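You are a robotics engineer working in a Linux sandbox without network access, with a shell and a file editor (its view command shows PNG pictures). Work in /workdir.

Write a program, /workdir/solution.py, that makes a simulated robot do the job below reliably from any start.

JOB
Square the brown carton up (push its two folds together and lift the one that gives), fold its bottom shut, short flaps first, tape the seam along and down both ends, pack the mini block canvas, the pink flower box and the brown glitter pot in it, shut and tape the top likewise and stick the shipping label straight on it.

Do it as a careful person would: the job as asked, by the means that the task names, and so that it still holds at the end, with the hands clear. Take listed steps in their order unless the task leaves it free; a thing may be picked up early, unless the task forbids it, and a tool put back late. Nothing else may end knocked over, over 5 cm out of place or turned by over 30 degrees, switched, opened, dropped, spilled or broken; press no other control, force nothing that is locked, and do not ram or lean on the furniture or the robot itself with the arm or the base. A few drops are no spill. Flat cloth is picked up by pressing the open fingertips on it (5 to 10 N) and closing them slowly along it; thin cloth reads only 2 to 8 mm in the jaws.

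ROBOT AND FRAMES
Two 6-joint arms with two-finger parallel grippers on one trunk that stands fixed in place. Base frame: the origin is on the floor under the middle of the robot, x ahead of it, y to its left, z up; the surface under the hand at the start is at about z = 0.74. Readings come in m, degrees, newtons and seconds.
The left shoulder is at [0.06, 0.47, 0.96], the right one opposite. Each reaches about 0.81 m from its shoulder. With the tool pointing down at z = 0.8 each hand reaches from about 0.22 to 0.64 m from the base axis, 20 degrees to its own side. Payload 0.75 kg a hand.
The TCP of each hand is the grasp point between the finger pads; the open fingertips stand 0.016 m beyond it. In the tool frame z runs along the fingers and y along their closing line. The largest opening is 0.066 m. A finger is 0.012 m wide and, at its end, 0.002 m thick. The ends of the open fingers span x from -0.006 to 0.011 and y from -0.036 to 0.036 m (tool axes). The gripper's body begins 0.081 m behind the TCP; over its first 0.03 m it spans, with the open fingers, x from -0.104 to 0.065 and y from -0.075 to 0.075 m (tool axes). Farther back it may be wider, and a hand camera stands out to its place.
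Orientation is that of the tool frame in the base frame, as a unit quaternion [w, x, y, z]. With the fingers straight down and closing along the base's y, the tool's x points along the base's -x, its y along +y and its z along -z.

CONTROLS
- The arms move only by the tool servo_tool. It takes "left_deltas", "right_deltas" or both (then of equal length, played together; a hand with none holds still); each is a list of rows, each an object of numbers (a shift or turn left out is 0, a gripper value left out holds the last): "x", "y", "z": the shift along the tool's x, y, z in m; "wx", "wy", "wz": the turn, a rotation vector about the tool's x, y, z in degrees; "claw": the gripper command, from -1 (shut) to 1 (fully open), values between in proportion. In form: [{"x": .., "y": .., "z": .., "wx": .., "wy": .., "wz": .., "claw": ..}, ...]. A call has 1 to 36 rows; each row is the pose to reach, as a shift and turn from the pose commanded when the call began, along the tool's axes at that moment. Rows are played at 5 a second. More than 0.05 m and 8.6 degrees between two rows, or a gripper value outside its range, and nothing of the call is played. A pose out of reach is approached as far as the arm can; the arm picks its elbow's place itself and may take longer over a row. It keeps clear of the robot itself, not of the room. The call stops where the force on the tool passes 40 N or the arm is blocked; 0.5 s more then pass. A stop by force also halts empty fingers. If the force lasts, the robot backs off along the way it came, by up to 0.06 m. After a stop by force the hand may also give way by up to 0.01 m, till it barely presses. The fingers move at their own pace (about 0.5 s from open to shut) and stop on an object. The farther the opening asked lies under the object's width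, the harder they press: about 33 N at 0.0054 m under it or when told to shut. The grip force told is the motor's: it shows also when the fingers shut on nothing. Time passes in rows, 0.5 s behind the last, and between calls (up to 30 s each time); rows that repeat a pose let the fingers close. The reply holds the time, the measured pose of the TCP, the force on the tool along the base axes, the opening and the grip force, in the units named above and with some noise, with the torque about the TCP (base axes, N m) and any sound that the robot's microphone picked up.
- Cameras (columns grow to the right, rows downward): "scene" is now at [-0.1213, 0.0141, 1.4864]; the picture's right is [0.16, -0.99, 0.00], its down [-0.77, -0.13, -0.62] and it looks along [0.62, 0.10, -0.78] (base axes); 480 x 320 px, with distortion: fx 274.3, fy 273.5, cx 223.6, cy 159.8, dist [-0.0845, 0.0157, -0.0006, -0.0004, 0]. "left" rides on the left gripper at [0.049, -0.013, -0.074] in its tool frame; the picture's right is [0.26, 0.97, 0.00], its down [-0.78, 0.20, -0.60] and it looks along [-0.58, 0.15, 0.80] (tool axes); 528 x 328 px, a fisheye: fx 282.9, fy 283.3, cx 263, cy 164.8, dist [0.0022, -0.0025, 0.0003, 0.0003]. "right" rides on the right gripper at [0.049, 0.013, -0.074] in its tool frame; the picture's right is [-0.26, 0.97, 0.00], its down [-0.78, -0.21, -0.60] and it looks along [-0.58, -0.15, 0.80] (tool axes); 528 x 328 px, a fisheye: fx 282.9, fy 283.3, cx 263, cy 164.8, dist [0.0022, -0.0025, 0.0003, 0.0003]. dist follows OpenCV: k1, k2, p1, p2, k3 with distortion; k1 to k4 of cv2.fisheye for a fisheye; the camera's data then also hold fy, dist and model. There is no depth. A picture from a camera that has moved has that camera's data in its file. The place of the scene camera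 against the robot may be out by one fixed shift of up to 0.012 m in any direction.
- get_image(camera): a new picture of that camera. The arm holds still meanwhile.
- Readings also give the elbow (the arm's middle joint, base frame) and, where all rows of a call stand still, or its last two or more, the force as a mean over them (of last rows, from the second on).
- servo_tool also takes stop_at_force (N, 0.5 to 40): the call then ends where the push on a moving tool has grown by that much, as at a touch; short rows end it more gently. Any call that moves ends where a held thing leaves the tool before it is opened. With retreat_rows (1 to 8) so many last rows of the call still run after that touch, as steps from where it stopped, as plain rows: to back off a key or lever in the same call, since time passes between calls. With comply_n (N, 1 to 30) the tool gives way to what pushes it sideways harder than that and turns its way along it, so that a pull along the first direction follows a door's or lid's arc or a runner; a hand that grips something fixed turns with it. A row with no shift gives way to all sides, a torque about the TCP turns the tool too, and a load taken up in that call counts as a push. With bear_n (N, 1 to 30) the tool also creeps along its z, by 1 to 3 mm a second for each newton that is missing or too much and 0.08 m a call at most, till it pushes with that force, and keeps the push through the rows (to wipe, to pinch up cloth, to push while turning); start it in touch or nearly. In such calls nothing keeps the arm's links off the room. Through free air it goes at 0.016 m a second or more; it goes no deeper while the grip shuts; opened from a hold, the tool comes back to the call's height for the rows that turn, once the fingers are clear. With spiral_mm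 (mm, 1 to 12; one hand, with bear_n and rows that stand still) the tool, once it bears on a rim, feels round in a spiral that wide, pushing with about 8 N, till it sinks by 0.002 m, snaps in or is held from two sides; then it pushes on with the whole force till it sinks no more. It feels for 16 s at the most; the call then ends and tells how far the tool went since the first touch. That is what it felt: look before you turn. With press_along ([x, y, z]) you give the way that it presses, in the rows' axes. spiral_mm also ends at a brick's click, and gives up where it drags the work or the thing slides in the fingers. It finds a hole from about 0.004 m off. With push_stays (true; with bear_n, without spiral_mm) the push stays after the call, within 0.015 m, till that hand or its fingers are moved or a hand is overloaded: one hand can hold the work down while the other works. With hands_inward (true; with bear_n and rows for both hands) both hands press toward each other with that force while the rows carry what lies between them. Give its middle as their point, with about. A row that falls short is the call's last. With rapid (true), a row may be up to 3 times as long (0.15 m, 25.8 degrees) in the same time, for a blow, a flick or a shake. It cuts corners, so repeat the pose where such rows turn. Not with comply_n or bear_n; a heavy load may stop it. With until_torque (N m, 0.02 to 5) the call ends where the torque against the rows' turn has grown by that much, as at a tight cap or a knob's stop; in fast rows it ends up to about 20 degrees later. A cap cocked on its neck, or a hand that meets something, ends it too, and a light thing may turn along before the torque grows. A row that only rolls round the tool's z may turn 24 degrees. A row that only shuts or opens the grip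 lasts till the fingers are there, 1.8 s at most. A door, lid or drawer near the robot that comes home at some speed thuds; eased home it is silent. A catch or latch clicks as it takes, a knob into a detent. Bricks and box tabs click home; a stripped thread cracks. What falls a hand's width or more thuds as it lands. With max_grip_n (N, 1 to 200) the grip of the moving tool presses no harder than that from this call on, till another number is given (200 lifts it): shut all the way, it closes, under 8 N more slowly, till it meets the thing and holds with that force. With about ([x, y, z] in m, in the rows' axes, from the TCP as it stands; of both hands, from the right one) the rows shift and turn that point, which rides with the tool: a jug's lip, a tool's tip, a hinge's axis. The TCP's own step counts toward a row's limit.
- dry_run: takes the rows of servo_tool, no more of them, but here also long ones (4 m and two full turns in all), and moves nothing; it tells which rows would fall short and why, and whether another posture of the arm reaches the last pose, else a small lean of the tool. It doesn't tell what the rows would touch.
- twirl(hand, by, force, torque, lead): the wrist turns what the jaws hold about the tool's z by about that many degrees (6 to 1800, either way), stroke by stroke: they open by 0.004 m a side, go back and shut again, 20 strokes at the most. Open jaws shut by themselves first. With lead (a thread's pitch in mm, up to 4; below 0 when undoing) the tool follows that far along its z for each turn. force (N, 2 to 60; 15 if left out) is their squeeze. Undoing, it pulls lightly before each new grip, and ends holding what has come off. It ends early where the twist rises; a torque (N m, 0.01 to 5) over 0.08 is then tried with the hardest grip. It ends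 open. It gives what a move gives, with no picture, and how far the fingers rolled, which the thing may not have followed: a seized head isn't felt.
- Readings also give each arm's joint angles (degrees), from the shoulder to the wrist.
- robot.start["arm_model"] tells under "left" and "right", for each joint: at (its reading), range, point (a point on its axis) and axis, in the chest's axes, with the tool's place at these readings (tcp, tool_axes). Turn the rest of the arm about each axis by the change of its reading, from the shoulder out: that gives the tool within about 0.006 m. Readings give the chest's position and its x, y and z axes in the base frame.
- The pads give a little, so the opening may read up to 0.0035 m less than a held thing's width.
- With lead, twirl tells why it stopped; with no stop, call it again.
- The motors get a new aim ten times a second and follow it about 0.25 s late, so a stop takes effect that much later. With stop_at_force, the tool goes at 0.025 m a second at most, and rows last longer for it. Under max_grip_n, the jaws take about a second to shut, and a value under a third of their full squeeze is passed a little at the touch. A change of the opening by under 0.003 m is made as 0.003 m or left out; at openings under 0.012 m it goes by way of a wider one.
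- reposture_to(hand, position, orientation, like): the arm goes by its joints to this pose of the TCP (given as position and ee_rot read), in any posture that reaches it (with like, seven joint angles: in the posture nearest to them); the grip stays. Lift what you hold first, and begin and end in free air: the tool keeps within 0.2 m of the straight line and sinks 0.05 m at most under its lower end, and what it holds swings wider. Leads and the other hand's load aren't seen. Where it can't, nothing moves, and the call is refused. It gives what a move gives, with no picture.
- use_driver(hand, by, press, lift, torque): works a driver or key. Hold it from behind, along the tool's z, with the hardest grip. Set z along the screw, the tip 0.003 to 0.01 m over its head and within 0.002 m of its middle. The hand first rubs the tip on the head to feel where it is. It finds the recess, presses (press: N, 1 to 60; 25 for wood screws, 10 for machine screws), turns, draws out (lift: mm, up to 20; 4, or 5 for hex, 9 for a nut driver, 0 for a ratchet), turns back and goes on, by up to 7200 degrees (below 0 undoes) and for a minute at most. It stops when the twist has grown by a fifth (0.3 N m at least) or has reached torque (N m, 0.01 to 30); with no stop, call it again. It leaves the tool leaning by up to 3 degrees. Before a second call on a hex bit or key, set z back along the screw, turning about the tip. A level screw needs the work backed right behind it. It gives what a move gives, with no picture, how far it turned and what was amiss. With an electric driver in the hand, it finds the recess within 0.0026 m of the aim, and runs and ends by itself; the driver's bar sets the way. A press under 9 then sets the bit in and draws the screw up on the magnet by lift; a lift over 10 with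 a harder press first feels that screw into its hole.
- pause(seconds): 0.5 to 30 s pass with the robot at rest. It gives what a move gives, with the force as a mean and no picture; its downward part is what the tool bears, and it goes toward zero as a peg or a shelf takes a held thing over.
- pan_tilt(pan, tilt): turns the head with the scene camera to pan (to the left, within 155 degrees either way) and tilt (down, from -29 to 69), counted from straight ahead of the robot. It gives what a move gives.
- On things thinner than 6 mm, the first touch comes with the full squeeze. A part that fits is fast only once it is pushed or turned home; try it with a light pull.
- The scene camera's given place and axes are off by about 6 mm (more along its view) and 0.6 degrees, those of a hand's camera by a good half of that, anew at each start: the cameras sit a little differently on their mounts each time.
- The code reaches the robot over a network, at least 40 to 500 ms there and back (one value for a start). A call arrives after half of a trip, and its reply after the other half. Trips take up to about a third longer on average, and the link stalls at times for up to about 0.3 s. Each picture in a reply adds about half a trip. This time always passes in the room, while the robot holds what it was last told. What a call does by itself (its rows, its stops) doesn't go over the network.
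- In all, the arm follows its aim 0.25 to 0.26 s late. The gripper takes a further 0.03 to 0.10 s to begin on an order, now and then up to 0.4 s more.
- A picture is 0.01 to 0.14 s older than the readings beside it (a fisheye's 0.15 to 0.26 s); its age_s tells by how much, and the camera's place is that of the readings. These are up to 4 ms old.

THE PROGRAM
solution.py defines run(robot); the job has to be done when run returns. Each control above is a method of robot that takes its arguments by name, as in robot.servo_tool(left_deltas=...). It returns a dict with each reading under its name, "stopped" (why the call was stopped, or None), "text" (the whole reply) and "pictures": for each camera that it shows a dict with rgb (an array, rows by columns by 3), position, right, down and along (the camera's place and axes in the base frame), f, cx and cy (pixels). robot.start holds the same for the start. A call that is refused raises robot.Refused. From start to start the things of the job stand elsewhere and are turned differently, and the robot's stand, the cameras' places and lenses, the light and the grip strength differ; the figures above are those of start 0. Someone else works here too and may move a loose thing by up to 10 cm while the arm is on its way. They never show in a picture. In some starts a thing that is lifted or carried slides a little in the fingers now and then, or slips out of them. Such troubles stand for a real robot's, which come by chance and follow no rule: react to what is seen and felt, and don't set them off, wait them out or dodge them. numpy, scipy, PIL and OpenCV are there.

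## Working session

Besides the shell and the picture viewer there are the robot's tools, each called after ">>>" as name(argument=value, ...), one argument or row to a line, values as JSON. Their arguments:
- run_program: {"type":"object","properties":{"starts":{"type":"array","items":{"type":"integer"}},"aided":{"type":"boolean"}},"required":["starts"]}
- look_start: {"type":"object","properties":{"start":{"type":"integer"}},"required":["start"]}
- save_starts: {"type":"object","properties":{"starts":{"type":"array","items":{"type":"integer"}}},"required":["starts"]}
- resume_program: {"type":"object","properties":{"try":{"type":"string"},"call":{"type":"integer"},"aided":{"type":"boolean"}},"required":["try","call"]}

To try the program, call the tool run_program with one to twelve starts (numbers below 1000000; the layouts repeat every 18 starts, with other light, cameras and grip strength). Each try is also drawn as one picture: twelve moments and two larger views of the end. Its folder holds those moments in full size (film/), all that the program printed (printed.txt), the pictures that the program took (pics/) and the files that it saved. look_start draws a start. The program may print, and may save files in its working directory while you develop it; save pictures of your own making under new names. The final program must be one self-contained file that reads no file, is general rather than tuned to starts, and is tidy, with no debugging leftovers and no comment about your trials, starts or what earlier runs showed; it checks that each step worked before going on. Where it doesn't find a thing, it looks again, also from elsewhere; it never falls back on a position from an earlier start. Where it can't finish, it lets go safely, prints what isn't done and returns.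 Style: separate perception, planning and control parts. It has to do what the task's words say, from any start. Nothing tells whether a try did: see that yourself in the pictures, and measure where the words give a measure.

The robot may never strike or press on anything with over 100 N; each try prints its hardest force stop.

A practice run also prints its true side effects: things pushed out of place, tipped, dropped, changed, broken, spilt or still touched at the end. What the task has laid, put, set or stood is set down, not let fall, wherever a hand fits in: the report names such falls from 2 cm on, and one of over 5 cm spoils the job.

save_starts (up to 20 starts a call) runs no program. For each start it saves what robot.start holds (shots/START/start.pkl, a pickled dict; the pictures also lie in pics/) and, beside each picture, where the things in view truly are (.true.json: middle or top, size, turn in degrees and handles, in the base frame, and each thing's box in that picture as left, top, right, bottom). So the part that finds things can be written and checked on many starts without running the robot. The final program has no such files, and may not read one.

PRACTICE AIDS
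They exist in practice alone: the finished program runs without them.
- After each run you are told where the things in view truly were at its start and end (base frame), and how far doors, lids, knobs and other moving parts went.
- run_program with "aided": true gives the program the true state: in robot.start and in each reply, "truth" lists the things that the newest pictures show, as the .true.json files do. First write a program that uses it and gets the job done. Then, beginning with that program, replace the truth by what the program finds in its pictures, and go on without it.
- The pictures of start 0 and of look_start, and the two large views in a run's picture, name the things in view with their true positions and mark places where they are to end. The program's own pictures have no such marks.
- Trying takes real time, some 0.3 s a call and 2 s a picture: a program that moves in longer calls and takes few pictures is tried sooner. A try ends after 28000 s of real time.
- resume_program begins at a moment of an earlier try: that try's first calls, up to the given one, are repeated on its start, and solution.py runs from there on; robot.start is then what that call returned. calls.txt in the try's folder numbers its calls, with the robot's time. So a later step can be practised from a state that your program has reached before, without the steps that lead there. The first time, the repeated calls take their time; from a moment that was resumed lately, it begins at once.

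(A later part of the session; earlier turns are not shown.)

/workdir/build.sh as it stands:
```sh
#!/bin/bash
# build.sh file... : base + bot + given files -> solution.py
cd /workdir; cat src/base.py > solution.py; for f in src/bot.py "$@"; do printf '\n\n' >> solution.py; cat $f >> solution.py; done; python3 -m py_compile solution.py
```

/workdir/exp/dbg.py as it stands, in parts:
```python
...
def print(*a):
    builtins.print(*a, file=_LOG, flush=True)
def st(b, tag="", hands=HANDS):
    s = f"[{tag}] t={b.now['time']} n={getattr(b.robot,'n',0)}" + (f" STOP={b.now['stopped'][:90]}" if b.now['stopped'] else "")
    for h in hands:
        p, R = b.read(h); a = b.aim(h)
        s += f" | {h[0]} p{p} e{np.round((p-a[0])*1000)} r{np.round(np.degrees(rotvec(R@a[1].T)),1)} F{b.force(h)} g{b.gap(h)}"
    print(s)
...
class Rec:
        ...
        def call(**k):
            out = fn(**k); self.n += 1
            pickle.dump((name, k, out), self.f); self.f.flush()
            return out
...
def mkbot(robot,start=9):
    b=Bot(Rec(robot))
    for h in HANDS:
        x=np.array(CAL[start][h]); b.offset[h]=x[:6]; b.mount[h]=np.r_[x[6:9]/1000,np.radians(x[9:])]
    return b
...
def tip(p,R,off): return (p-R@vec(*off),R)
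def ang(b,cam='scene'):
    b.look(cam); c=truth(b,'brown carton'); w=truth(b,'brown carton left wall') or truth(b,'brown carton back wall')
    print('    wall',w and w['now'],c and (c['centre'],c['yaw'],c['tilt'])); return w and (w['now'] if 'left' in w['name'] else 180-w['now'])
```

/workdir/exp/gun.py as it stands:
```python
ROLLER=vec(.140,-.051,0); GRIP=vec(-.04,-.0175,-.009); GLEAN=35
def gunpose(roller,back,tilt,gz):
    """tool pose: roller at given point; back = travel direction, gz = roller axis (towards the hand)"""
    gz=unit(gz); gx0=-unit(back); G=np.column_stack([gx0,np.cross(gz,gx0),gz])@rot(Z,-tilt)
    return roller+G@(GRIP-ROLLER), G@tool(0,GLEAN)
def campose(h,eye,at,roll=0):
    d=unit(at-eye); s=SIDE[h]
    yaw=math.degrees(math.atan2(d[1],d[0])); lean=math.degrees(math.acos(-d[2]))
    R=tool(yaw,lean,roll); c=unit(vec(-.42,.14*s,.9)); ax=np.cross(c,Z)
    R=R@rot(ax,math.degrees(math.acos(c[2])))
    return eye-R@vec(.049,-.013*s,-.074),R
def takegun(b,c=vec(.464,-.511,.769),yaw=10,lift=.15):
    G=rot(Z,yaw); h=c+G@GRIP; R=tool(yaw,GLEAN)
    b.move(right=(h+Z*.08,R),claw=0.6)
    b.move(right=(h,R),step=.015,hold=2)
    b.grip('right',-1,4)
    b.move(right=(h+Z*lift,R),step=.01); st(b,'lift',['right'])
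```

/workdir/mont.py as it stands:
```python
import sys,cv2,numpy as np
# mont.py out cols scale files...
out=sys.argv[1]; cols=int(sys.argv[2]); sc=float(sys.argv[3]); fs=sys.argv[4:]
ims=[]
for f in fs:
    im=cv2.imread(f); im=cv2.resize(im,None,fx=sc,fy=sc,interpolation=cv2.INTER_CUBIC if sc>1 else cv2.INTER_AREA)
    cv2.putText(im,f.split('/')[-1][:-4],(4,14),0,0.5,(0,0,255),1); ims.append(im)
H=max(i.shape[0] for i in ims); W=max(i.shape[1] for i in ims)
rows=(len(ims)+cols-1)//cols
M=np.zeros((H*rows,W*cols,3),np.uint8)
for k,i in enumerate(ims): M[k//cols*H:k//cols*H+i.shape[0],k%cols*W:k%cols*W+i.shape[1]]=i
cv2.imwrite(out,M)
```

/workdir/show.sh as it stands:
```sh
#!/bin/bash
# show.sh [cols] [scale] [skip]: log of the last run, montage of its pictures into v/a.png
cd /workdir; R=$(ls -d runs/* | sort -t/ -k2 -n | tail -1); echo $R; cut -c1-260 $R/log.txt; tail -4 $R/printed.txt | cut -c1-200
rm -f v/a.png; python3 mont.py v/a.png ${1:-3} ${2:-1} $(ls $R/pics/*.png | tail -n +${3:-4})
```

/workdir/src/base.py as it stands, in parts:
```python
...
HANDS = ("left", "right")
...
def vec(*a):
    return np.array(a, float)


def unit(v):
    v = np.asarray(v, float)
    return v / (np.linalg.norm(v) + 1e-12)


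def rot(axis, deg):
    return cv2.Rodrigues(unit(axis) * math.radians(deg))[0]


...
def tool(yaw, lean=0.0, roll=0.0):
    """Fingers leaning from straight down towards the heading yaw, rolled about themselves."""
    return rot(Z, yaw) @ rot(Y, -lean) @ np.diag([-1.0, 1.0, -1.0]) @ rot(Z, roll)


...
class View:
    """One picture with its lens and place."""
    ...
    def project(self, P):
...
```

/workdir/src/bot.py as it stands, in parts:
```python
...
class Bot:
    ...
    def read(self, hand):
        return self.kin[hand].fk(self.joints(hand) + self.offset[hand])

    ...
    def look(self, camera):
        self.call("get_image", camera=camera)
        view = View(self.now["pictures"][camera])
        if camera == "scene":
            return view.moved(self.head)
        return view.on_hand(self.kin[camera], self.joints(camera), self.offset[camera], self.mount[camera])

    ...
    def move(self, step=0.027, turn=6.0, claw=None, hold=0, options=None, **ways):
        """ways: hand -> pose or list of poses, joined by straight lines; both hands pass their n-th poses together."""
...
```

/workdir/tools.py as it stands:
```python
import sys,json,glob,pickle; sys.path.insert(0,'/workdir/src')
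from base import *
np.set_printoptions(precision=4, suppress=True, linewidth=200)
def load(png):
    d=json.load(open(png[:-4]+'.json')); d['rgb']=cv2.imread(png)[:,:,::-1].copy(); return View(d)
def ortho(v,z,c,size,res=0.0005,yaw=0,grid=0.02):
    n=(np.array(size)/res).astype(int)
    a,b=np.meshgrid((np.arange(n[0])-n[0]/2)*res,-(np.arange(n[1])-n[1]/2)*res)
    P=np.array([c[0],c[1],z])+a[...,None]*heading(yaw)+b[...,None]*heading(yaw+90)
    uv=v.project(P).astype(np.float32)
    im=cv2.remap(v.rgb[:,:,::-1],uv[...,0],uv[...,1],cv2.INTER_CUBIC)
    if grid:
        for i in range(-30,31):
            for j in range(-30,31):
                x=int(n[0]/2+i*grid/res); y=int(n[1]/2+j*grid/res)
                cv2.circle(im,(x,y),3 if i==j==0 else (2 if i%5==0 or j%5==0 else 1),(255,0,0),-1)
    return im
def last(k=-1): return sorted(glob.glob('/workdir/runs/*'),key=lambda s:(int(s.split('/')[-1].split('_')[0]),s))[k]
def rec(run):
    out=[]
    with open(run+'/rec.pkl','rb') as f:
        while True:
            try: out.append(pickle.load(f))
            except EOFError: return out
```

```bash
cd /workdir && cat > an6.py <<'EOF'
from tools import *
D=pickle.load(open(last()+'/f.pkl','rb')); ims=[]
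for i,(d,(p,R)) in enumerate(D):
    v=View.__new__(View); v.__dict__=d
    ax=0 if i<2 else 1
    res=.00025 if i in(0,2) else .0005
    a,b=np.meshgrid((np.arange(520)-260)*res,(np.arange(520)-430)*res)
    off=R[:,1]*(.034 if i==0 else 0)
    P=p+off+a[...,None]*R[:,ax]+b[...,None]*R[:,2]
    uv=v.project(P).astype(np.float32); im=cv2.remap(v.rgb[:,:,::-1],uv[...,0],uv[...,1],cv2.INTER_CUBIC)
    im=(255*(im/255.)**.6).astype(np.uint8)
    s=.01 if i in (0,2) else .02
    for m in range(-12,13):
        for n in range(-20,5): cv2.circle(im,(int(260+m*s/res),int(430+n*s/res)),3 if m==n==0 else 1,(0,0,255),-1)
    ims.append(im)
ims.append(ims[-1]*0)
cv2.imwrite('v/a.png',np.vstack([np.hstack(ims[:3]),np.hstack(ims[3:])]))
EOF
python3 an6.py
```

```text
Traceback (most recent call last):
  File "/workdir/an6.py", line 2, in <module>
    D=pickle.load(open(last()+'/f.pkl','rb')); ims=[]
                  ~~~~^^^^^^^^^^^^^^^^^^^^^^
FileNotFoundError: [Errno 2] No such file or directory: '/workdir/runs/019_start9/f.pkl'
```

View /workdir/v/a.png

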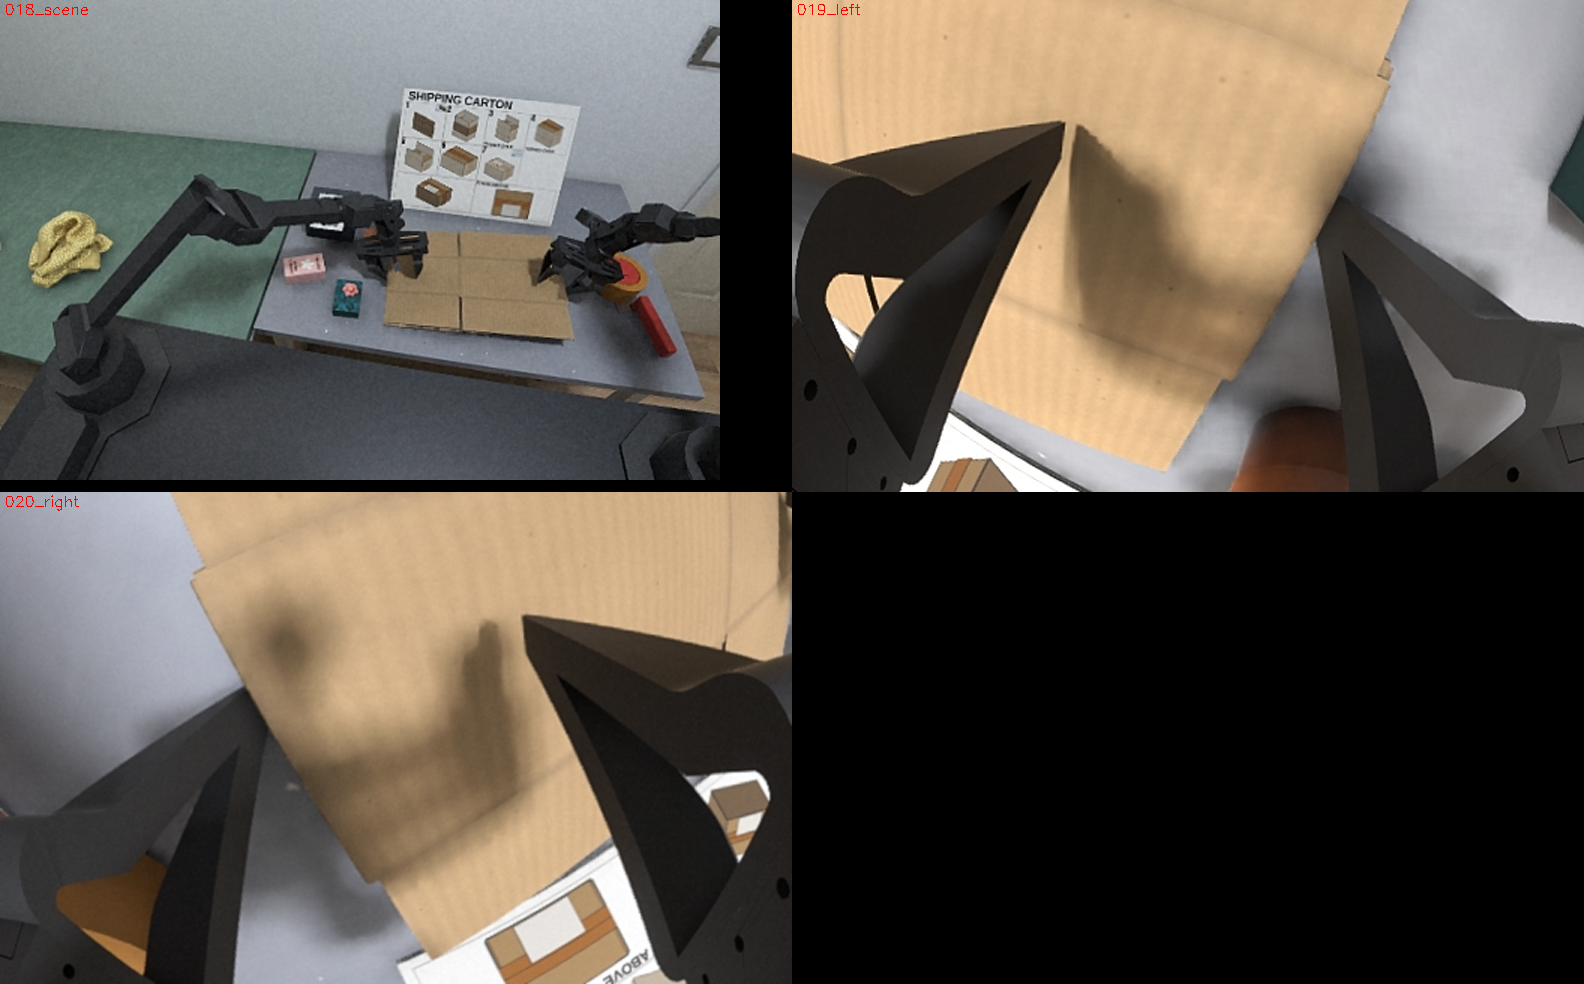

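>>> run_program(
  starts=[9],
)

```text
start 9: the program ran to its end; ended at 19 s after 11 calls; force stops 0; side effects: none; picture: runs/020_start9/film.png
truly, at the start (base frame, m): brown carton middle [0.435, -0.09, 0.742], turned -90.0 degrees; mini block canvas middle [0.35, 0.1, 0.757], turned -87.0 degrees; brown carton inside top [0.385, -0.09, 0.823], turned -90.0 degrees; pink flower box middle [0.408, 0.21, 0.757], turned -159.0 degrees; brown glitter pot middle [0.517, 0.065, 0.76], turned 143.0 degrees; shipping label middle [0.545, 0.175, 0.815], turned -90.0 degrees; label feeder middle [0.571, 0.175, 0.777], turned -90.0 degrees; brown carton left bottom flap middle [0.343, -0.06, 0.748], turned to 0.0 degrees (shut 90.0, open 0.0); brown carton back bottom flap middle [0.339, -0.25, 0.751], turned to 0.0 degrees (shut 90.0, open 0.0); brown carton front bottom flap middle [0.339, -0.09, 0.742], turned to 0.0 degrees (shut 90.0, open 0.0); brown carton left wall middle [0.435, -0.06, 0.748], turned to 2.0 degrees (shut 90.0, open 0.0); brown carton back wall middle [0.435, -0.25, 0.751], turned to 178.0 degrees (shut 90.0, open 0.0); brown carton left top flap middle [0.527, -0.06, 0.748], turned to 0.0 degrees (shut 90.0, open 0.0); brown carton front top flap middle [0.531, -0.09, 0.742], turned to 0.0 degrees (shut 90.0, open 0.0); brown carton back top flap middle [0.531, -0.25, 0.751], turned to 0.0 degrees (shut 90.0, open 0.0)
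truly, at the end (base frame, m): mini block canvas middle [0.35, 0.1, 0.757], turned -87.0 degrees; brown carton inside top [0.385, -0.09, 0.823], turned -90.0 degrees; pink flower box middle [0.408, 0.21, 0.757], turned -159.0 degrees; brown glitter pot middle [0.517, 0.065, 0.76], turned 143.0 degrees; shipping label middle [0.545, 0.175, 0.815], turned -90.0 degrees; brown carton back wall middle [0.435, -0.25, 0.751], turned to 178.0 degrees (shut 90.0, open 0.0); brown carton back bottom flap middle [0.339, -0.25, 0.751], turned to 0.0 degrees (shut 90.0, open 0.0); brown carton front bottom flap middle [0.339, -0.09, 0.742], turned to 0.0 degrees (shut 90.0, open 0.0); brown carton left wall middle [0.435, -0.06, 0.748], turned to 2.0 degrees (shut 90.0, open 0.0); brown carton left bottom flap middle [0.343, -0.06, 0.748], turned to 0.0 degrees (shut 90.0, open 0.0); brown carton back top flap middle [0.531, -0.25, 0.751], turned to 0.0 degrees (shut 90.0, open 0.0); brown carton front top flap middle [0.531, -0.09, 0.742], turned to 0.0 degrees (shut 90.0, open 0.0); brown carton left top flap middle [0.527, -0.06, 0.748], turned to 0.0 degrees (shut 90.0, open 0.0); label feeder middle [0.571, 0.175, 0.777], turned -90.0 degrees; carton leaflet middle [0.759, -0.17, 0.873], turned -90.0 degrees; red tape gun middle [0.464, -0.511, 0.769], turned 10.0 degrees
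truly, parts that move: brown carton left bottom flap turns from 90 (shut) to 0 (open) degrees: 0 at the start, 0 to 0 on the way, 0 at the end; brown carton back bottom flap turns from 90 (shut) to 0 (open) degrees: 0 at the start, 0 to 0 on the way, 0 at the end; brown carton front bottom flap turns from 90 (shut) to 0 (open) degrees: 0 at the start, 0 to 0 on the way, 0 at the end; brown carton left wall turns from 90 (shut) to 0 (open) degrees: 2 at the start, 2 to 2 on the way, 2 at the end; brown carton back wall turns from 90 (shut) to 0 (open) degrees: 178 at the start, 178 to 178 on the way, 178 at the end; brown carton left top flap turns from 90 (shut) to 0 (open) degrees: 0 at the start, 0 to 0 on the way, 0 at the end; brown carton front top flap turns from 90 (shut) to 0 (open) degrees: 0 at the start, 0 to 0 on the way, 0 at the end; brown carton back top flap turns from 90 (shut) to 0 (open) degrees: 0 at the start, 0 to 0 on the way, 0 at the end
```

```bash
cd /workdir && python3 an6.py
```

```text
(no output)
```

View /workdir/v/a.png

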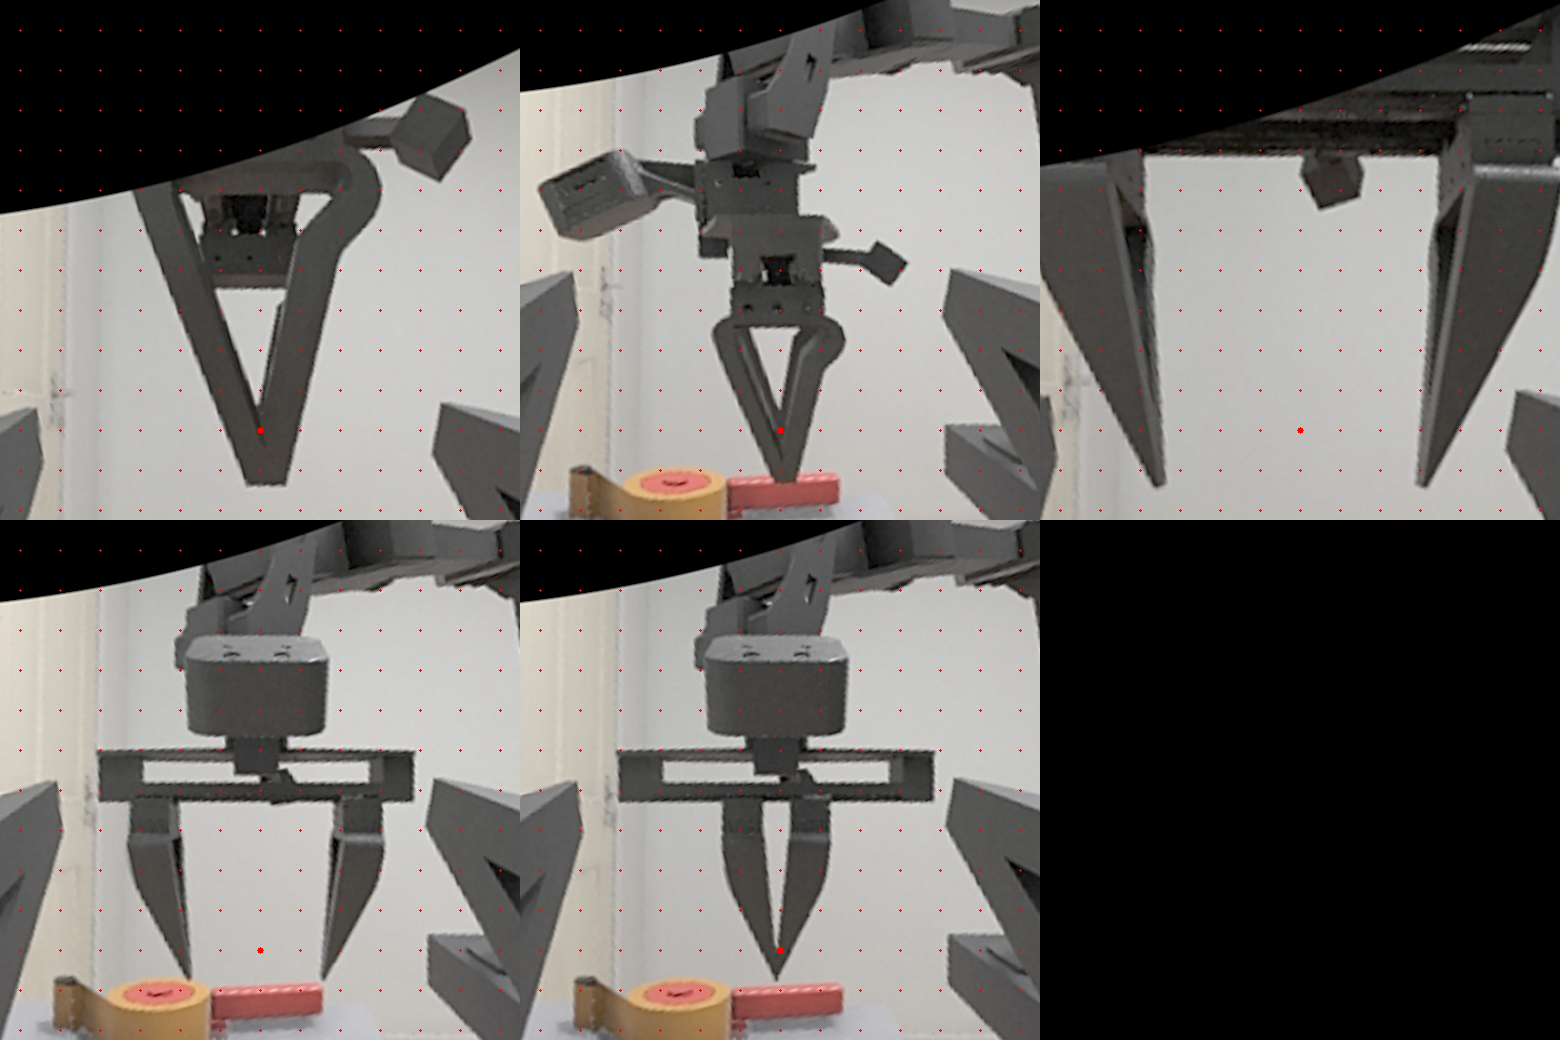

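```bash
cd /workdir
cat > exp/e8.py <<'EOF'
def run(robot):
    b=mkbot(robot); robot=b.robot
    x=.41
    gl,gr=.005,.0155
    claw=lambda g: g/.033-1
    OL,OR=(.002,-gl/2-.002,.014),(.002,gr/2+.002,.014)
    L=lambda y,z,lean=30: tip(vec(x,y,z),rot(X,-lean)@tool(0),OL)
    RR=lambda y,z,lean=30: tip(vec(x,y,z),rot(X,lean)@tool(0),OR)
    def tips():
        t=[b.read(h)[0]+b.read(h)[1]@vec(*o) for h,o in zip(HANDS,(OL,OR))]; print('   tips',*[np.round(a*1000,1) for a in t]); return t
    b.move(left=L(.03,.80),right=RR(-.37,.80),claw={'left':claw(gl),'right':claw(gr)}); st(b,'up')
    z=[.7435,.747]
    b.move(left=L(.027,z[0]),right=RR(-.367,z[1]),step=.015,hold=2); st(b,'down'); t0=tips()
    for d in [.004,.012,.022,.034]:
        b.move(left=L(.02-d*.4,z[0]),right=RR(-.36+d,z[1]),step=.004,hold=2); st(b,f'd{d}'); tips(); a=ang(b)
        if a and a>4: break
    b.look('left'); b.look('right')
    for zz in [.765,.785]:
        b.move(right=RR(-.36+d,zz),step=.005,hold=2); st(b,f'z{zz}'); tips(); a=ang(b)
EOF
./build.sh exp/dbg.py exp/gun.py exp/e8.py; python3 sim.py runs/013_start9 1
```

```text
ok 16 s
```

>>> resume_program(
  try="013_start9",
  call=1,
  aided=true,
)

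```text
start 9: the program ran to its end; ended at 24 s after 16 calls; force stops 2, the hardest at 44 N; side effects: order carton is still touched; order carton right is still touched; order carton back is still touched; order carton left is still touched; picture: runs/021_start9/film.png
truly, at the start (base frame, m): brown carton middle [0.435, -0.09, 0.742], turned -90.0 degrees; mini block canvas middle [0.35, 0.1, 0.757], turned -87.0 degrees; brown carton inside top [0.385, -0.09, 0.823], turned -90.0 degrees; pink flower box middle [0.408, 0.21, 0.757], turned -159.0 degrees; brown glitter pot middle [0.517, 0.065, 0.76], turned 143.0 degrees; shipping label middle [0.545, 0.175, 0.815], turned -90.0 degrees; label feeder middle [0.571, 0.175, 0.777], turned -90.0 degrees; brown carton left bottom flap middle [0.343, -0.06, 0.748], turned to 0.0 degrees (shut 90.0, open 0.0); brown carton back bottom flap middle [0.339, -0.25, 0.751], turned to 0.0 degrees (shut 90.0, open 0.0); brown carton front bottom flap middle [0.339, -0.09, 0.742], turned to 0.0 degrees (shut 90.0, open 0.0); brown carton left wall middle [0.435, -0.06, 0.748], turned to 2.0 degrees (shut 90.0, open 0.0); brown carton back wall middle [0.435, -0.25, 0.751], turned to 178.0 degrees (shut 90.0, open 0.0); brown carton left top flap middle [0.527, -0.06, 0.748], turned to 0.0 degrees (shut 90.0, open 0.0); brown carton front top flap middle [0.531, -0.09, 0.742], turned to 0.0 degrees (shut 90.0, open 0.0); brown carton back top flap middle [0.531, -0.25, 0.751], turned to 0.0 degrees (shut 90.0, open 0.0)
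truly, at the end (base frame, m): brown carton middle [0.445, -0.087, 0.742], turned -91.0 degrees; mini block canvas middle [0.35, 0.1, 0.757], turned -87.0 degrees; brown carton inside top [0.396, -0.087, 0.823], turned -91.0 degrees; pink flower box middle [0.408, 0.21, 0.757], turned -159.0 degrees; brown glitter pot middle [0.517, 0.065, 0.76], turned 143.0 degrees; shipping label middle [0.545, 0.175, 0.815], turned -90.0 degrees; brown carton left wall middle [0.445, -0.054, 0.765], turned to 13.8 degrees (shut 90.0, open 0.0); brown carton right wall middle [0.443, -0.275, 0.761], turned to 13.8 degrees (shut 90.0, open 0.0); brown carton left bottom flap middle [0.353, -0.053, 0.765], turned to 0.0 degrees (shut 90.0, open 0.0); brown carton right bottom flap middle [0.351, -0.274, 0.761], turned to -0.0 degrees (shut 90.0, open 0.0); brown carton back wall middle [0.444, -0.242, 0.784], turned to 166.2 degrees (shut 90.0, open 0.0); brown carton left top flap middle [0.538, -0.055, 0.765], turned to 0.0 degrees (shut 90.0, open 0.0); brown carton front bottom flap middle [0.349, -0.086, 0.742], turned to 0.0 degrees (shut 90.0, open 0.0); brown carton back bottom flap middle [0.347, -0.241, 0.784], turned to 0.0 degrees (shut 90.0, open 0.0); red tape gun middle [0.464, -0.511, 0.769], turned 10.0 degrees; brown carton back top flap middle [0.54, -0.243, 0.784], turned to 0.0 degrees (shut 90.0, open 0.0)
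truly, parts that move: brown carton left bottom flap turns from 90 (shut) to 0 (open) degrees: 0 at the start, 0 to 0 on the way, 0 at the end; brown carton back bottom flap turns from 90 (shut) to 0 (open) degrees: 0 at the start, 0 to 0 on the way, 0 at the end; brown carton front bottom flap turns from 90 (shut) to 0 (open) degrees: 0 at the start, 0 to 0 on the way, 0 at the end; brown carton left wall turns from 90 (shut) to 0 (open) degrees: 2 at the start, 2 to 13.8 on the way, 13.8 at the end; brown carton back wall turns from 90 (shut) to 0 (open) degrees: 178 at the start, 166.2 to 178 on the way, 166.2 at the end; brown carton left top flap turns from 90 (shut) to 0 (open) degrees: 0 at the start, 0 to 0 on the way, 0 at the end; brown carton front top flap turns from 90 (shut) to 0 (open) degrees: 0 at the start, 0 to 0 on the way, 0 at the end; brown carton back top flap turns from 90 (shut) to 0 (open) degrees: 0 at the start, 0 to 0 on the way, 0 at the end
```

```bash
cd /workdir && ./show.sh 3 1 4
```

```text
runs/021_start9
[up] t=7.3 n=1 | l p[0.414 0.041 0.807] e[ 2.  0. -3.] r[-0.1  0.4 -0.4] F[ 1.7 -1.7  3.4] g0.0046 | r p[ 0.412 -0.386  0.805] e[ 0. -1. -2.] r[ 0.2 -0.  -0.2] F[ 0.5 -0.4  2.8] g0.0151
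[down] t=9.2 n=2 | l p[0.414 0.037 0.758] e[ 2. -1.  5.] r[-0.2  0.5 -0.2] F[-10.8  13.7  16.9] g0.0048 | r p[ 0.41  -0.384  0.758] e[-2. -1.  4.] r[ 0.8  0.5 -0. ] F[-15.3  -5.8  25.9] g0.0139
   tips [411.7  25.9 748.5] [ 407.7 -368.   750.7]
[d0.004] t=10.9 n=3 | l p[0.417 0.032 0.758] e[5. 3. 4.] r[-0.3  0.3  0.2] F[-10.6  15.6  15.3] g0.0046 | r p[ 0.411 -0.383  0.758] e[ -1. -11.   4.] r[ 0.7  0.6 -1.1] F[-13.6 -11.8  28.4] g0.0144
   tips [415.2  21.1 748. ] [ 409.5 -367.   750.8]
    wall 2.0 ([0.435, -0.091, 0.742], -90.0, 0)
[d0.012] t=12.7 n=5 | l p[0.418 0.03  0.758] e[6. 4. 5.] r[-0.3  0.3  0.4] F[-10.   14.6  12. ] g0.0048 | r p[ 0.414 -0.38   0.758] e[  2. -16.   4.] r[ 0.5  0.3 -2. ] F[-10.7 -13.5  24.9] g0.0149
   tips [416.3  18.7 748.2] [ 412.6 -364.3  751. ]
    wall 2.0 ([0.436, -0.093, 0.742], -90.0, 0)
[d0.022] t=14.6 n=7 STOP=stopped in row 5 (right hand): the force on the tool passed its limit at 44 N (the reading | l p[0.418 0.029 0.758] e[0. 0. 0.] r[0. 0. 0.] F[-3.2  3.   3.8] g0.004 | r p[ 0.415 -0.379  0.758] e[0. 0. 0.] r[0. 0. 0.] F[ 2.3 -0.5  0.5] 
   tips [416.4  18.  748.2] [ 413.8 -363.   751.1]
    wall 2.0 ([0.437, -0.093, 0.742], -90.0, 0)
[d0.034] t=17.8 n=9 STOP=stopped in row 12 (right hand): the force on the tool passed its limit at 40 N (the readin | l p[0.422 0.029 0.758] e[0. 0. 0.] r[0. 0. 0.] F[-2.4  3.6  3.5] g0.0032 | r p[ 0.418 -0.378  0.758] e[0. 0. 0.] r[0. 0. 0.] F[1.6 0.  2. ] g0
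   tips [420.2  17.8 748.1] [ 417.4 -362.2  750.7]
    wall 2.0 ([0.44, -0.093, 0.742], -90.0, 0)
[z0.765] t=21.3 n=13 | l p[0.427 0.035 0.758] e[ 5.  6. -0.] r[ 0.1 -0.1  0.3] F[3.  3.4 5.7] g0.0029 | r p[ 0.421 -0.371  0.771] e[  9. -30.  -2.] r[-1.  -0.9 -3.2] F[ -1.2 -13.6  -6.8] g0.0133
   tips [425.3  23.6 747.9] [ 420.2 -355.6  763. ]
    wall 6.3 ([0.445, -0.087, 0.742], -91.0, 0)
[z0.785] t=23.4 n=15 | l p[0.427 0.035 0.758] e[ 6.  6. -0.] r[ 0.1 -0.1  0.3] F[2.9 2.3 4.3] g0.0029 | r p[ 0.422 -0.367  0.791] e[ 10. -26.  -1.] r[-0.8 -1.1 -2.8] F[  3.4 -13.3  -6.9] g0.0137
   tips [425.7  24.  747.9] [ 420.4 -351.5  783.5]
    wall 13.8 ([0.445, -0.087, 0.742], -91.0, 0)
```

```bash
cd /workdir
cat > exp/e8.py <<'EOF'
def run(robot):
    b=mkbot(robot); robot=b.robot
    x=.425; y0=.023
    gl,gr=.005,.0155
    OL,OR=(.002,-gl/2-.002,.014),(.002,gr/2+.002,.014)
    L=lambda y,z,lean=30: tip(vec(x,y,z),rot(X,-lean)@tool(0),OL)
    def RR(th,push,lean=30,r=.16):
        p=vec(x,y0-.22-r*math.cos(math.radians(th)),.7435+r*math.sin(math.radians(th)))
        return tip(p+unit(vec(x,y0,.7435)-p)*push,rot(X,lean)@tool(0),OR)
    def tips():
        t=[b.read(h)[0]+b.read(h)[1]@vec(*o) for h,o in zip(HANDS,(OL,OR))]; print('   tips',*[np.round(a*1000,1) for a in t]); return t
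    b.move(left=L(y0-.003,.747),right=RR(16,.02),step=.01)
    for th in [30,45]:
        b.move(right=[RR(t,.012) for t in (th-10,th-5,th)],step=.008,hold=2); st(b,f'th{th}'); tips(); ang(b)
    b.move(right=[RR(t,.0) for t in (40,35,30,25)],step=.008,hold=2); st(b,'back'); tips(); ang(b)
    b.move(right=[RR(t,.0) for t in (20,15,10)],step=.008,hold=2); st(b,'back'); tips(); ang(b)
    for th in [30,50,70]:
        b.move(right=[RR(t,.012) for t in (th-15,th-10,th-5,th)],step=.008,hold=2); st(b,f'th{th}'); tips(); ang(b)
    b.move(left=L(y0-.003,.752,42),step=.01)
    for th in [90]:
        b.move(right=[RR(t,.012) for t in (th-15,th-10,th-5,th)],step=.008,hold=2); st(b,f'th{th}'); tips(); ang(b)
    for th in [70,50]:
        b.move(right=[RR(t,0) for t in (th+15,th+10,th+5,th)],step=.008,hold=2); st(b,f'th{th}'); tips(); ang(b)
    b.call('pause',seconds=10); ang(b)
EOF
./build.sh exp/dbg.py exp/gun.py exp/e8.py; cat runs/021_start9/calls.txt | tail -3
```

```text
15 21.4 s get_image
16 23.4 s servo_tool
17 23.6 s get_image
```

>>> resume_program(
  try="021_start9",
  call=16,
  aided=true,
)

```text
start 9: the program ran to its end; ended at 67 s after 24 calls; force stops 2, the hardest at 44 N; side effects: order carton right is still touched; order carton back is still touched; order carton left is still touched; picture: runs/022_start9/film.png
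truly, at the start (base frame, m): brown carton middle [0.435, -0.09, 0.742], turned -90.0 degrees; mini block canvas middle [0.35, 0.1, 0.757], turned -87.0 degrees; brown carton inside top [0.385, -0.09, 0.823], turned -90.0 degrees; pink flower box middle [0.408, 0.21, 0.757], turned -159.0 degrees; brown glitter pot middle [0.517, 0.065, 0.76], turned 143.0 degrees; shipping label middle [0.545, 0.175, 0.815], turned -90.0 degrees; label feeder middle [0.571, 0.175, 0.777], turned -90.0 degrees; brown carton left bottom flap middle [0.343, -0.06, 0.748], turned to 0.0 degrees (shut 90.0, open 0.0); brown carton back bottom flap middle [0.339, -0.25, 0.751], turned to 0.0 degrees (shut 90.0, open 0.0); brown carton front bottom flap middle [0.339, -0.09, 0.742], turned to 0.0 degrees (shut 90.0, open 0.0); brown carton left wall middle [0.435, -0.06, 0.748], turned to 2.0 degrees (shut 90.0, open 0.0); brown carton back wall middle [0.435, -0.25, 0.751], turned to 178.0 degrees (shut 90.0, open 0.0); brown carton left top flap middle [0.527, -0.06, 0.748], turned to 0.0 degrees (shut 90.0, open 0.0); brown carton front top flap middle [0.531, -0.09, 0.742], turned to 0.0 degrees (shut 90.0, open 0.0); brown carton back top flap middle [0.531, -0.25, 0.751], turned to 0.0 degrees (shut 90.0, open 0.0)
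truly, at the end (base frame, m): brown carton middle [0.453, -0.088, 0.744], turned -91.0 degrees; mini block canvas middle [0.35, 0.1, 0.757], turned -87.0 degrees; brown carton inside top [0.404, -0.089, 0.826], turned -91.0 degrees; pink flower box middle [0.408, 0.21, 0.757], turned -159.0 degrees; brown glitter pot middle [0.517, 0.065, 0.76], turned 143.0 degrees; shipping label middle [0.545, 0.175, 0.815], turned -90.0 degrees; brown carton left wall middle [0.455, -0.027, 0.812], turned to 52.5 degrees (shut 90.0, open 0.0); brown carton right wall middle [0.449, -0.25, 0.805], turned to 52.5 degrees (shut 90.0, open 0.0); brown carton left bottom flap middle [0.362, -0.025, 0.812], turned to 0.0 degrees (shut 90.0, open 0.0); brown carton right bottom flap middle [0.357, -0.247, 0.805], turned to -0.0 degrees (shut 90.0, open 0.0); brown carton back wall middle [0.451, -0.188, 0.873], turned to 127.5 degrees (shut 90.0, open 0.0); brown carton left top flap middle [0.547, -0.029, 0.812], turned to 0.0 degrees (shut 90.0, open 0.0); brown carton back bottom flap middle [0.354, -0.186, 0.873], turned to 0.0 degrees (shut 90.0, open 0.0); brown carton front bottom flap middle [0.357, -0.086, 0.745], turned to 1.1 degrees (shut 90.0, open 0.0); brown carton right top flap middle [0.542, -0.252, 0.805], turned to -0.0 degrees (shut 90.0, open 0.0); brown carton back top flap middle [0.547, -0.191, 0.873], turned to 0.0 degrees (shut 90.0, open 0.0)
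truly, parts that move: brown carton left bottom flap turns from 90 (shut) to 0 (open) degrees: 0 at the start, 0 to 0 on the way, 0 at the end; brown carton back bottom flap turns from 90 (shut) to 0 (open) degrees: 0 at the start, 0 to 0 on the way, 0 at the end; brown carton front bottom flap turns from 90 (shut) to 0 (open) degrees: 0 at the start, 0 to 1.1 on the way, 1.1 at the end; brown carton left wall turns from 90 (shut) to 0 (open) degrees: 2 at the start, 2 to 97.9 on the way, 52.5 at the end; brown carton back wall turns from 90 (shut) to 0 (open) degrees: 178 at the start, 82.1 to 178 on the way, 127.5 at the end; brown carton left top flap turns from 90 (shut) to 0 (open) degrees: 0 at the start, 0 to 0 on the way, 0 at the end; brown carton front top flap turns from 90 (shut) to 0 (open) degrees: 0 at the start, 0 to 0 on the way, -0 at the end; brown carton back top flap turns from 90 (shut) to 0 (open) degrees: 0 at the start, 0 to 0 on the way, 0 at the end
```

```bash
cd /workdir && ./show.sh 4 .8 1
```

```text
runs/022_start9
[th30] t=27.0 n=2 | l p[0.437 0.043 0.758] e[10. 12.  1.] r[ 0.4 -0.   0.6] F[-14.5  20.7   8.3] g0.0025 | r p[ 0.427 -0.345  0.829] e[-0. -6.  0.] r[-0.3  0.2 -1.6] F[ -0.4 -12.3  -3.3] g0.0138
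   tips [434.6  31.8 747.8] [ 425.4 -329.7  821.2]
    wall 28.6 ([0.453, -0.08, 0.742], -91.0, 0)
[th45] t=29.7 n=4 | l p[0.437 0.043 0.758] e[10. 12.  1.] r[ 0.4 -0.   0.6] F[-12.4  20.9   9.4] g0.0024 | r p[ 0.431 -0.318  0.866] e[ 4. -4.  6.] r[ 0.1  0.1 -1.3] F[ -1.2 -12.5   3.2] g0.0143
   tips [434.6  31.9 747.8] [ 429.1 -302.5  858.3]
    wall 45.5 ([0.454, -0.08, 0.742], -91.0, 0)
[back] t=32.8 n=6 | l p[0.437 0.042 0.758] e[10. 11.  1.] r[ 0.1 -0.1  0.8] F[-9.  14.6  7.5] g0.0037 | r p[ 0.425 -0.351  0.819] e[-2.  6.  0.] r[0.  1.1 0.2] F[ 2.8 -6.5  5.6] g0.0144
   tips [435.4  31.1 748.4] [ 423.  -336.   811.3]
    wall 24.7 ([0.453, -0.082, 0.742], -92.0, 0)
[back] t=35.4 n=8 | l p[0.437 0.042 0.758] e[10. 11.  1.] r[ 0.1 -0.1  0.8] F[-8.7 15.   7.2] g0.0037 | r p[ 0.421 -0.363  0.777] e[-6.  7. -1.] r[0.1 1.  0.2] F[-1.3 -5.6  5.8] g0.0143
   tips [435.5  31.1 748.4] [ 419.1 -347.8  769.9]
    wall 9.1 ([0.452, -0.081, 0.742], -92.0, 0)
[th30] t=38.6 n=10 | l p[0.438 0.042 0.758] e[11. 12.  1.] r[ 0.3 -0.1  0.8] F[-9.5 16.   7.3] g0.0027 | r p[ 0.429 -0.344  0.831] e[ 2. -5.  3.] r[-0.1  0.7 -1.1] F[ -0.5 -11.6  -1.7] g0.0139
   tips [435.8  31.5 748.1] [ 427.  -328.9  823.5]
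    wall 29.8 ([0.454, -0.081, 0.742], -91.0, 0)
[th50] t=41.6 n=12 | l p[0.438 0.042 0.758] e[11. 12.  1.] r[ 0.3 -0.1  0.8] F[-9.1 16.2  7.7] g0.0024 | r p[ 0.431 -0.307  0.877] e[ 4. -2.  7.] r[ 0.3  0.  -1.3] F[ -2.7 -10.8   4.2] g0.0145
   tips [436.   31.5 747.7] [ 429.4 -291.   869.4]
    wall 51.4 ([0.455, -0.081, 0.742], -91.0, 0)
[th70] t=44.5 n=14 | l p[0.438 0.042 0.758] e[11. 11.  1.] r[ 0.1 -0.1  0.8] F[-8.4 14.9  8.1] g0.0037 | r p[ 0.429 -0.248  0.907] e[ 2.  9. 12.] r[ 0.9 -0.6 -0.3] F[-1.1 -5.3  4.1] g0.0151
   tips [436.2  30.9 748.1] [ 427.  -232.1  900.4]
    wall 76.8 ([0.454, -0.084, 0.743], -91.0, 1)
[th90] t=49.1 n=17 | l p[0.442 0.044 0.759] e[15. 11. -1.] r[ 0.2 -0.7  1.6] F[ 10.3   0.2 -10.3] g0.0046 | r p[ 0.429 -0.197  0.912] e[2. 6. 8.] r[ 0.8 -0.  -0.8] F[ -6.8 -11.1   8.3] g0.0122
   tips [440.7  31.  751.2] [ 427.6 -181.4  904.8]
    wall 97.9 ([0.454, -0.09, 0.745], -92.0, 2)
[th70] t=52.4 n=19 | l p[0.43  0.032 0.759] e[ 3. -0.  0.] r[ 0.1 -0.3  0.4] F[ 8.1 -5.8 -9. ] g0.0045 | r p[ 0.419 -0.247  0.91 ] e[-8. 21.  9.] r[1.1 0.3 1.7] F[4.7 0.7 6.1] g0.0127
   tips [427.7  19.7 752. ] [ 416.9 -231.1  903.4]
    wall 82.1 ([0.444, -0.096, 0.745], -92.0, 2)
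[th50] t=55.4 n=21 | l p[0.436 0.038 0.759] e[ 9.  5. -0.] r[ 0.1 -0.4  1.1] F[10.3 -2.5 -9.1] g0.004 | r p[ 0.428 -0.312  0.878] e[1. 3. 4.] r[ 0.4  0.1 -0.1] F[-1.4 -8.9 13.5] g0.012
   tips [434.   25.  751.9] [ 425.8 -296.9  870.6]
    wall 52.9 ([0.453, -0.089, 0.744], -91.0, 1)
    wall 52.5 ([0.453, -0.088, 0.744], -91.0, 1)
```

View /workdir/v/a.png

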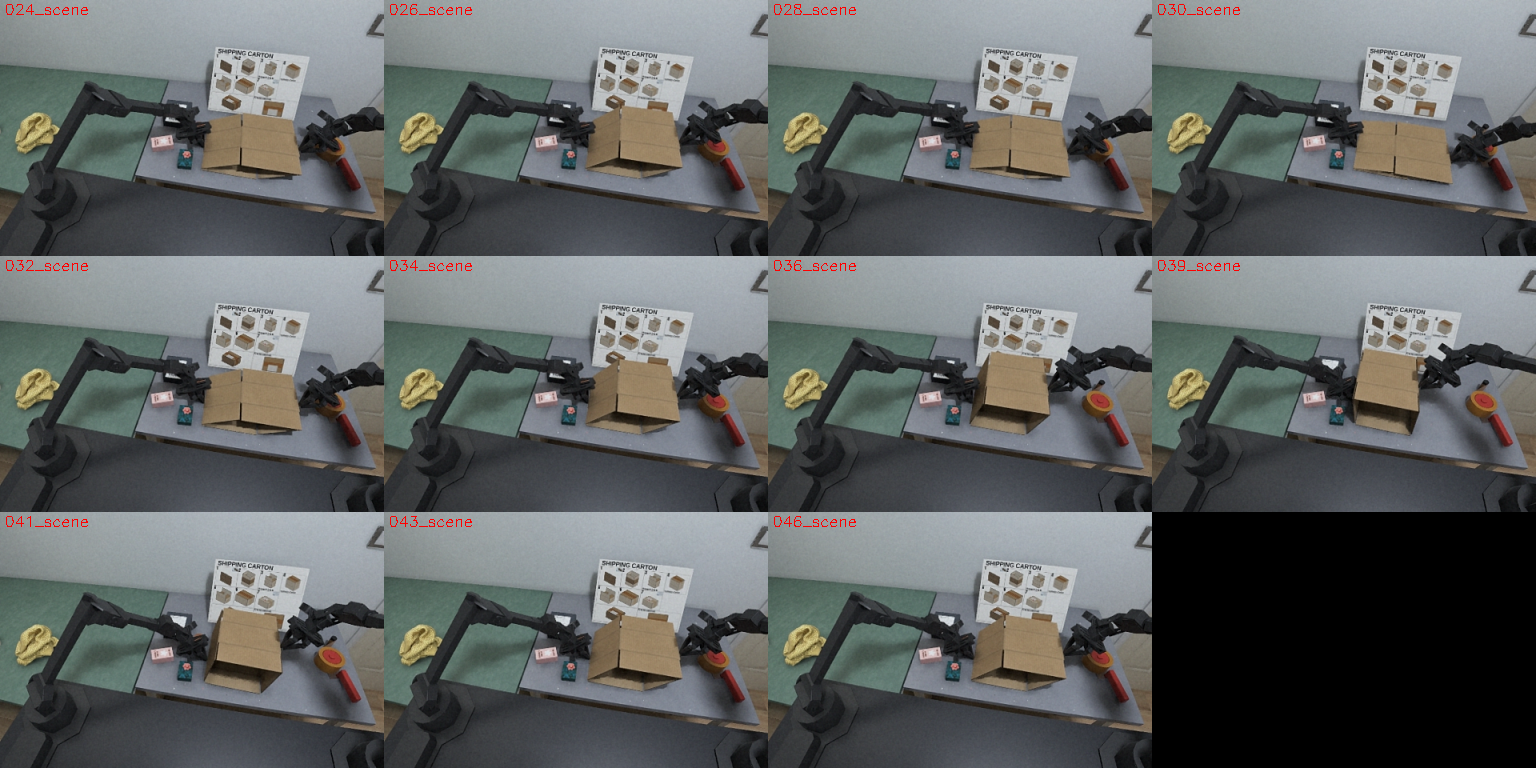

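```bash
cd /workdir && sed -n 30,42p runs/022_start9/calls.txt; cat > exp/e8.py <<'EOF'
def run(robot):
    b=mkbot(robot); robot=b.robot
    p,R=b.read('right')
    b.move(right=(p+vec(0,-.05,.02),R),step=.008,hold=2); st(b,'rel'); ang(b)
    b.move(right=(p+vec(0,-.12,.04),R),step=.008,hold=2); st(b,'rel'); ang(b)
    b.call('pause',seconds=10); ang(b)
    p,R=b.read('left')
    b.move(left=(p+vec(0,.04,.04),R),step=.008,hold=2); st(b,'rel'); ang(b)
    b.call('pause',seconds=30); ang(b)
EOF
./build.sh exp/dbg.py exp/gun.py exp/e8.py
```

```text
30 44.5 s servo_tool
31 44.7 s get_image
32 46.4 s servo_tool
33 49.1 s servo_tool
34 49.2 s get_image
35 52.4 s servo_tool
36 52.6 s get_image
37 55.4 s servo_tool
38 55.6 s get_image
39 66.3 s pause
40 66.5 s get_image
```

>>> resume_program(
  try="022_start9",
  call=33,
  aided=true,
)

```text
start 9: the program ran to its end; ended at 100 s after 10 calls; force stops 0; side effects: none; picture: runs/023_start9/film.png
truly, at the start (base frame, m): brown carton middle [0.435, -0.09, 0.742], turned -90.0 degrees; mini block canvas middle [0.35, 0.1, 0.757], turned -87.0 degrees; brown carton inside top [0.385, -0.09, 0.823], turned -90.0 degrees; pink flower box middle [0.408, 0.21, 0.757], turned -159.0 degrees; brown glitter pot middle [0.517, 0.065, 0.76], turned 143.0 degrees; shipping label middle [0.545, 0.175, 0.815], turned -90.0 degrees; label feeder middle [0.571, 0.175, 0.777], turned -90.0 degrees; brown carton left bottom flap middle [0.343, -0.06, 0.748], turned to 0.0 degrees (shut 90.0, open 0.0); brown carton back bottom flap middle [0.339, -0.25, 0.751], turned to 0.0 degrees (shut 90.0, open 0.0); brown carton front bottom flap middle [0.339, -0.09, 0.742], turned to 0.0 degrees (shut 90.0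, open 0.0); brown carton left wall middle [0.435, -0.06, 0.748], turned to 2.0 degrees (shut 90.0, open 0.0); brown carton back wall middle [0.435, -0.25, 0.751], turned to 178.0 degrees (shut 90.0, open 0.0); brown carton left top flap middle [0.527, -0.06, 0.748], turned to 0.0 degrees (shut 90.0, open 0.0); brown carton front top flap middle [0.531, -0.09, 0.742], turned to 0.0 degrees (shut 90.0, open 0.0); brown carton back top flap middle [0.531, -0.25, 0.751], turned to 0.0 degrees (shut 90.0, open 0.0)
truly, at the end (base frame, m): brown carton middle [0.44, -0.102, 0.742], turned -92.0 degrees; mini block canvas middle [0.35, 0.1, 0.757], turned -87.0 degrees; brown carton inside top [0.391, -0.1, 0.823], turned -92.0 degrees; pink flower box middle [0.408, 0.21, 0.757], turned -159.0 degrees; brown glitter pot middle [0.517, 0.065, 0.76], turned 143.0 degrees; shipping label middle [0.545, 0.175, 0.815], turned -90.0 degrees; brown carton left wall middle [0.442, -0.054, 0.794], turned to 37.8 degrees (shut 90.0, open 0.0); brown carton left bottom flap middle [0.349, -0.05, 0.794], turned to 0.0 degrees (shut 90.0, open 0.0); brown carton back wall middle [0.436, -0.228, 0.844], turned to 142.2 degrees (shut 90.0, open 0.0); brown carton back bottom flap middle [0.339, -0.225, 0.844], turned to 0.0 degrees (shut 90.0, open 0.0); brown carton right wall middle [0.434, -0.276, 0.791], turned to 37.8 degrees (shut 90.0, open 0.0); brown carton left top flap middle [0.534, -0.057, 0.794], turned to 0.0 degrees (shut 90.0, open 0.0); brown carton back top flap middle [0.532, -0.231, 0.844], turned to 0.0 degrees (shut 90.0, open 0.0); brown carton front bottom flap middle [0.344, -0.098, 0.742], turned to 0.9 degrees (shut 90.0, open 0.0); brown carton right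 bottom flap middle [0.342, -0.273, 0.791], turned to -0.0 degrees (shut 90.0, open 0.0); label feeder middle [0.571, 0.175, 0.777], turned -90.0 degrees
truly, parts that move: brown carton left bottom flap turns from 90 (shut) to 0 (open) degrees: 0 at the start, 0 to 0 on the way, 0 at the end; brown carton back bottom flap turns from 90 (shut) to 0 (open) degrees: 0 at the start, 0 to 0 on the way, 0 at the end; brown carton front bottom flap turns from 90 (shut) to 0 (open) degrees: 0 at the start, 0 to 0.9 on the way, 0.9 at the end; brown carton left wall turns from 90 (shut) to 0 (open) degrees: 2 at the start, 2 to 97.9 on the way, 37.8 at the end; brown carton back wall turns from 90 (shut) to 0 (open) degrees: 178 at the start, 82.1 to 178 on the way, 142.2 at the end; brown carton left top flap turns from 90 (shut) to 0 (open) degrees: 0 at the start, 0 to 0 on the way, 0 at the end; brown carton front top flap turns from 90 (shut) to 0 (open) degrees: 0 at the start, 0 to 0 on the way, 0 at the end; brown carton back top flap turns from 90 (shut) to 0 (open) degrees: 0 at the start, 0 to 0 on the way, 0 at the end
```

```bash
cd /workdir && ./show.sh 4 .8 1 | grep wall
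```

```text
    wall 80.4 ([0.442, -0.096, 0.755], -92.0, 5)
    wall 37.8 ([0.44, -0.102, 0.742], -92.0, 0)
    wall 37.8 ([0.44, -0.102, 0.742], -92.0, 0)
    wall 37.8 ([0.44, -0.102, 0.742], -92.0, 0)
    wall 37.8 ([0.44, -0.102, 0.742], -92.0, 0)
```

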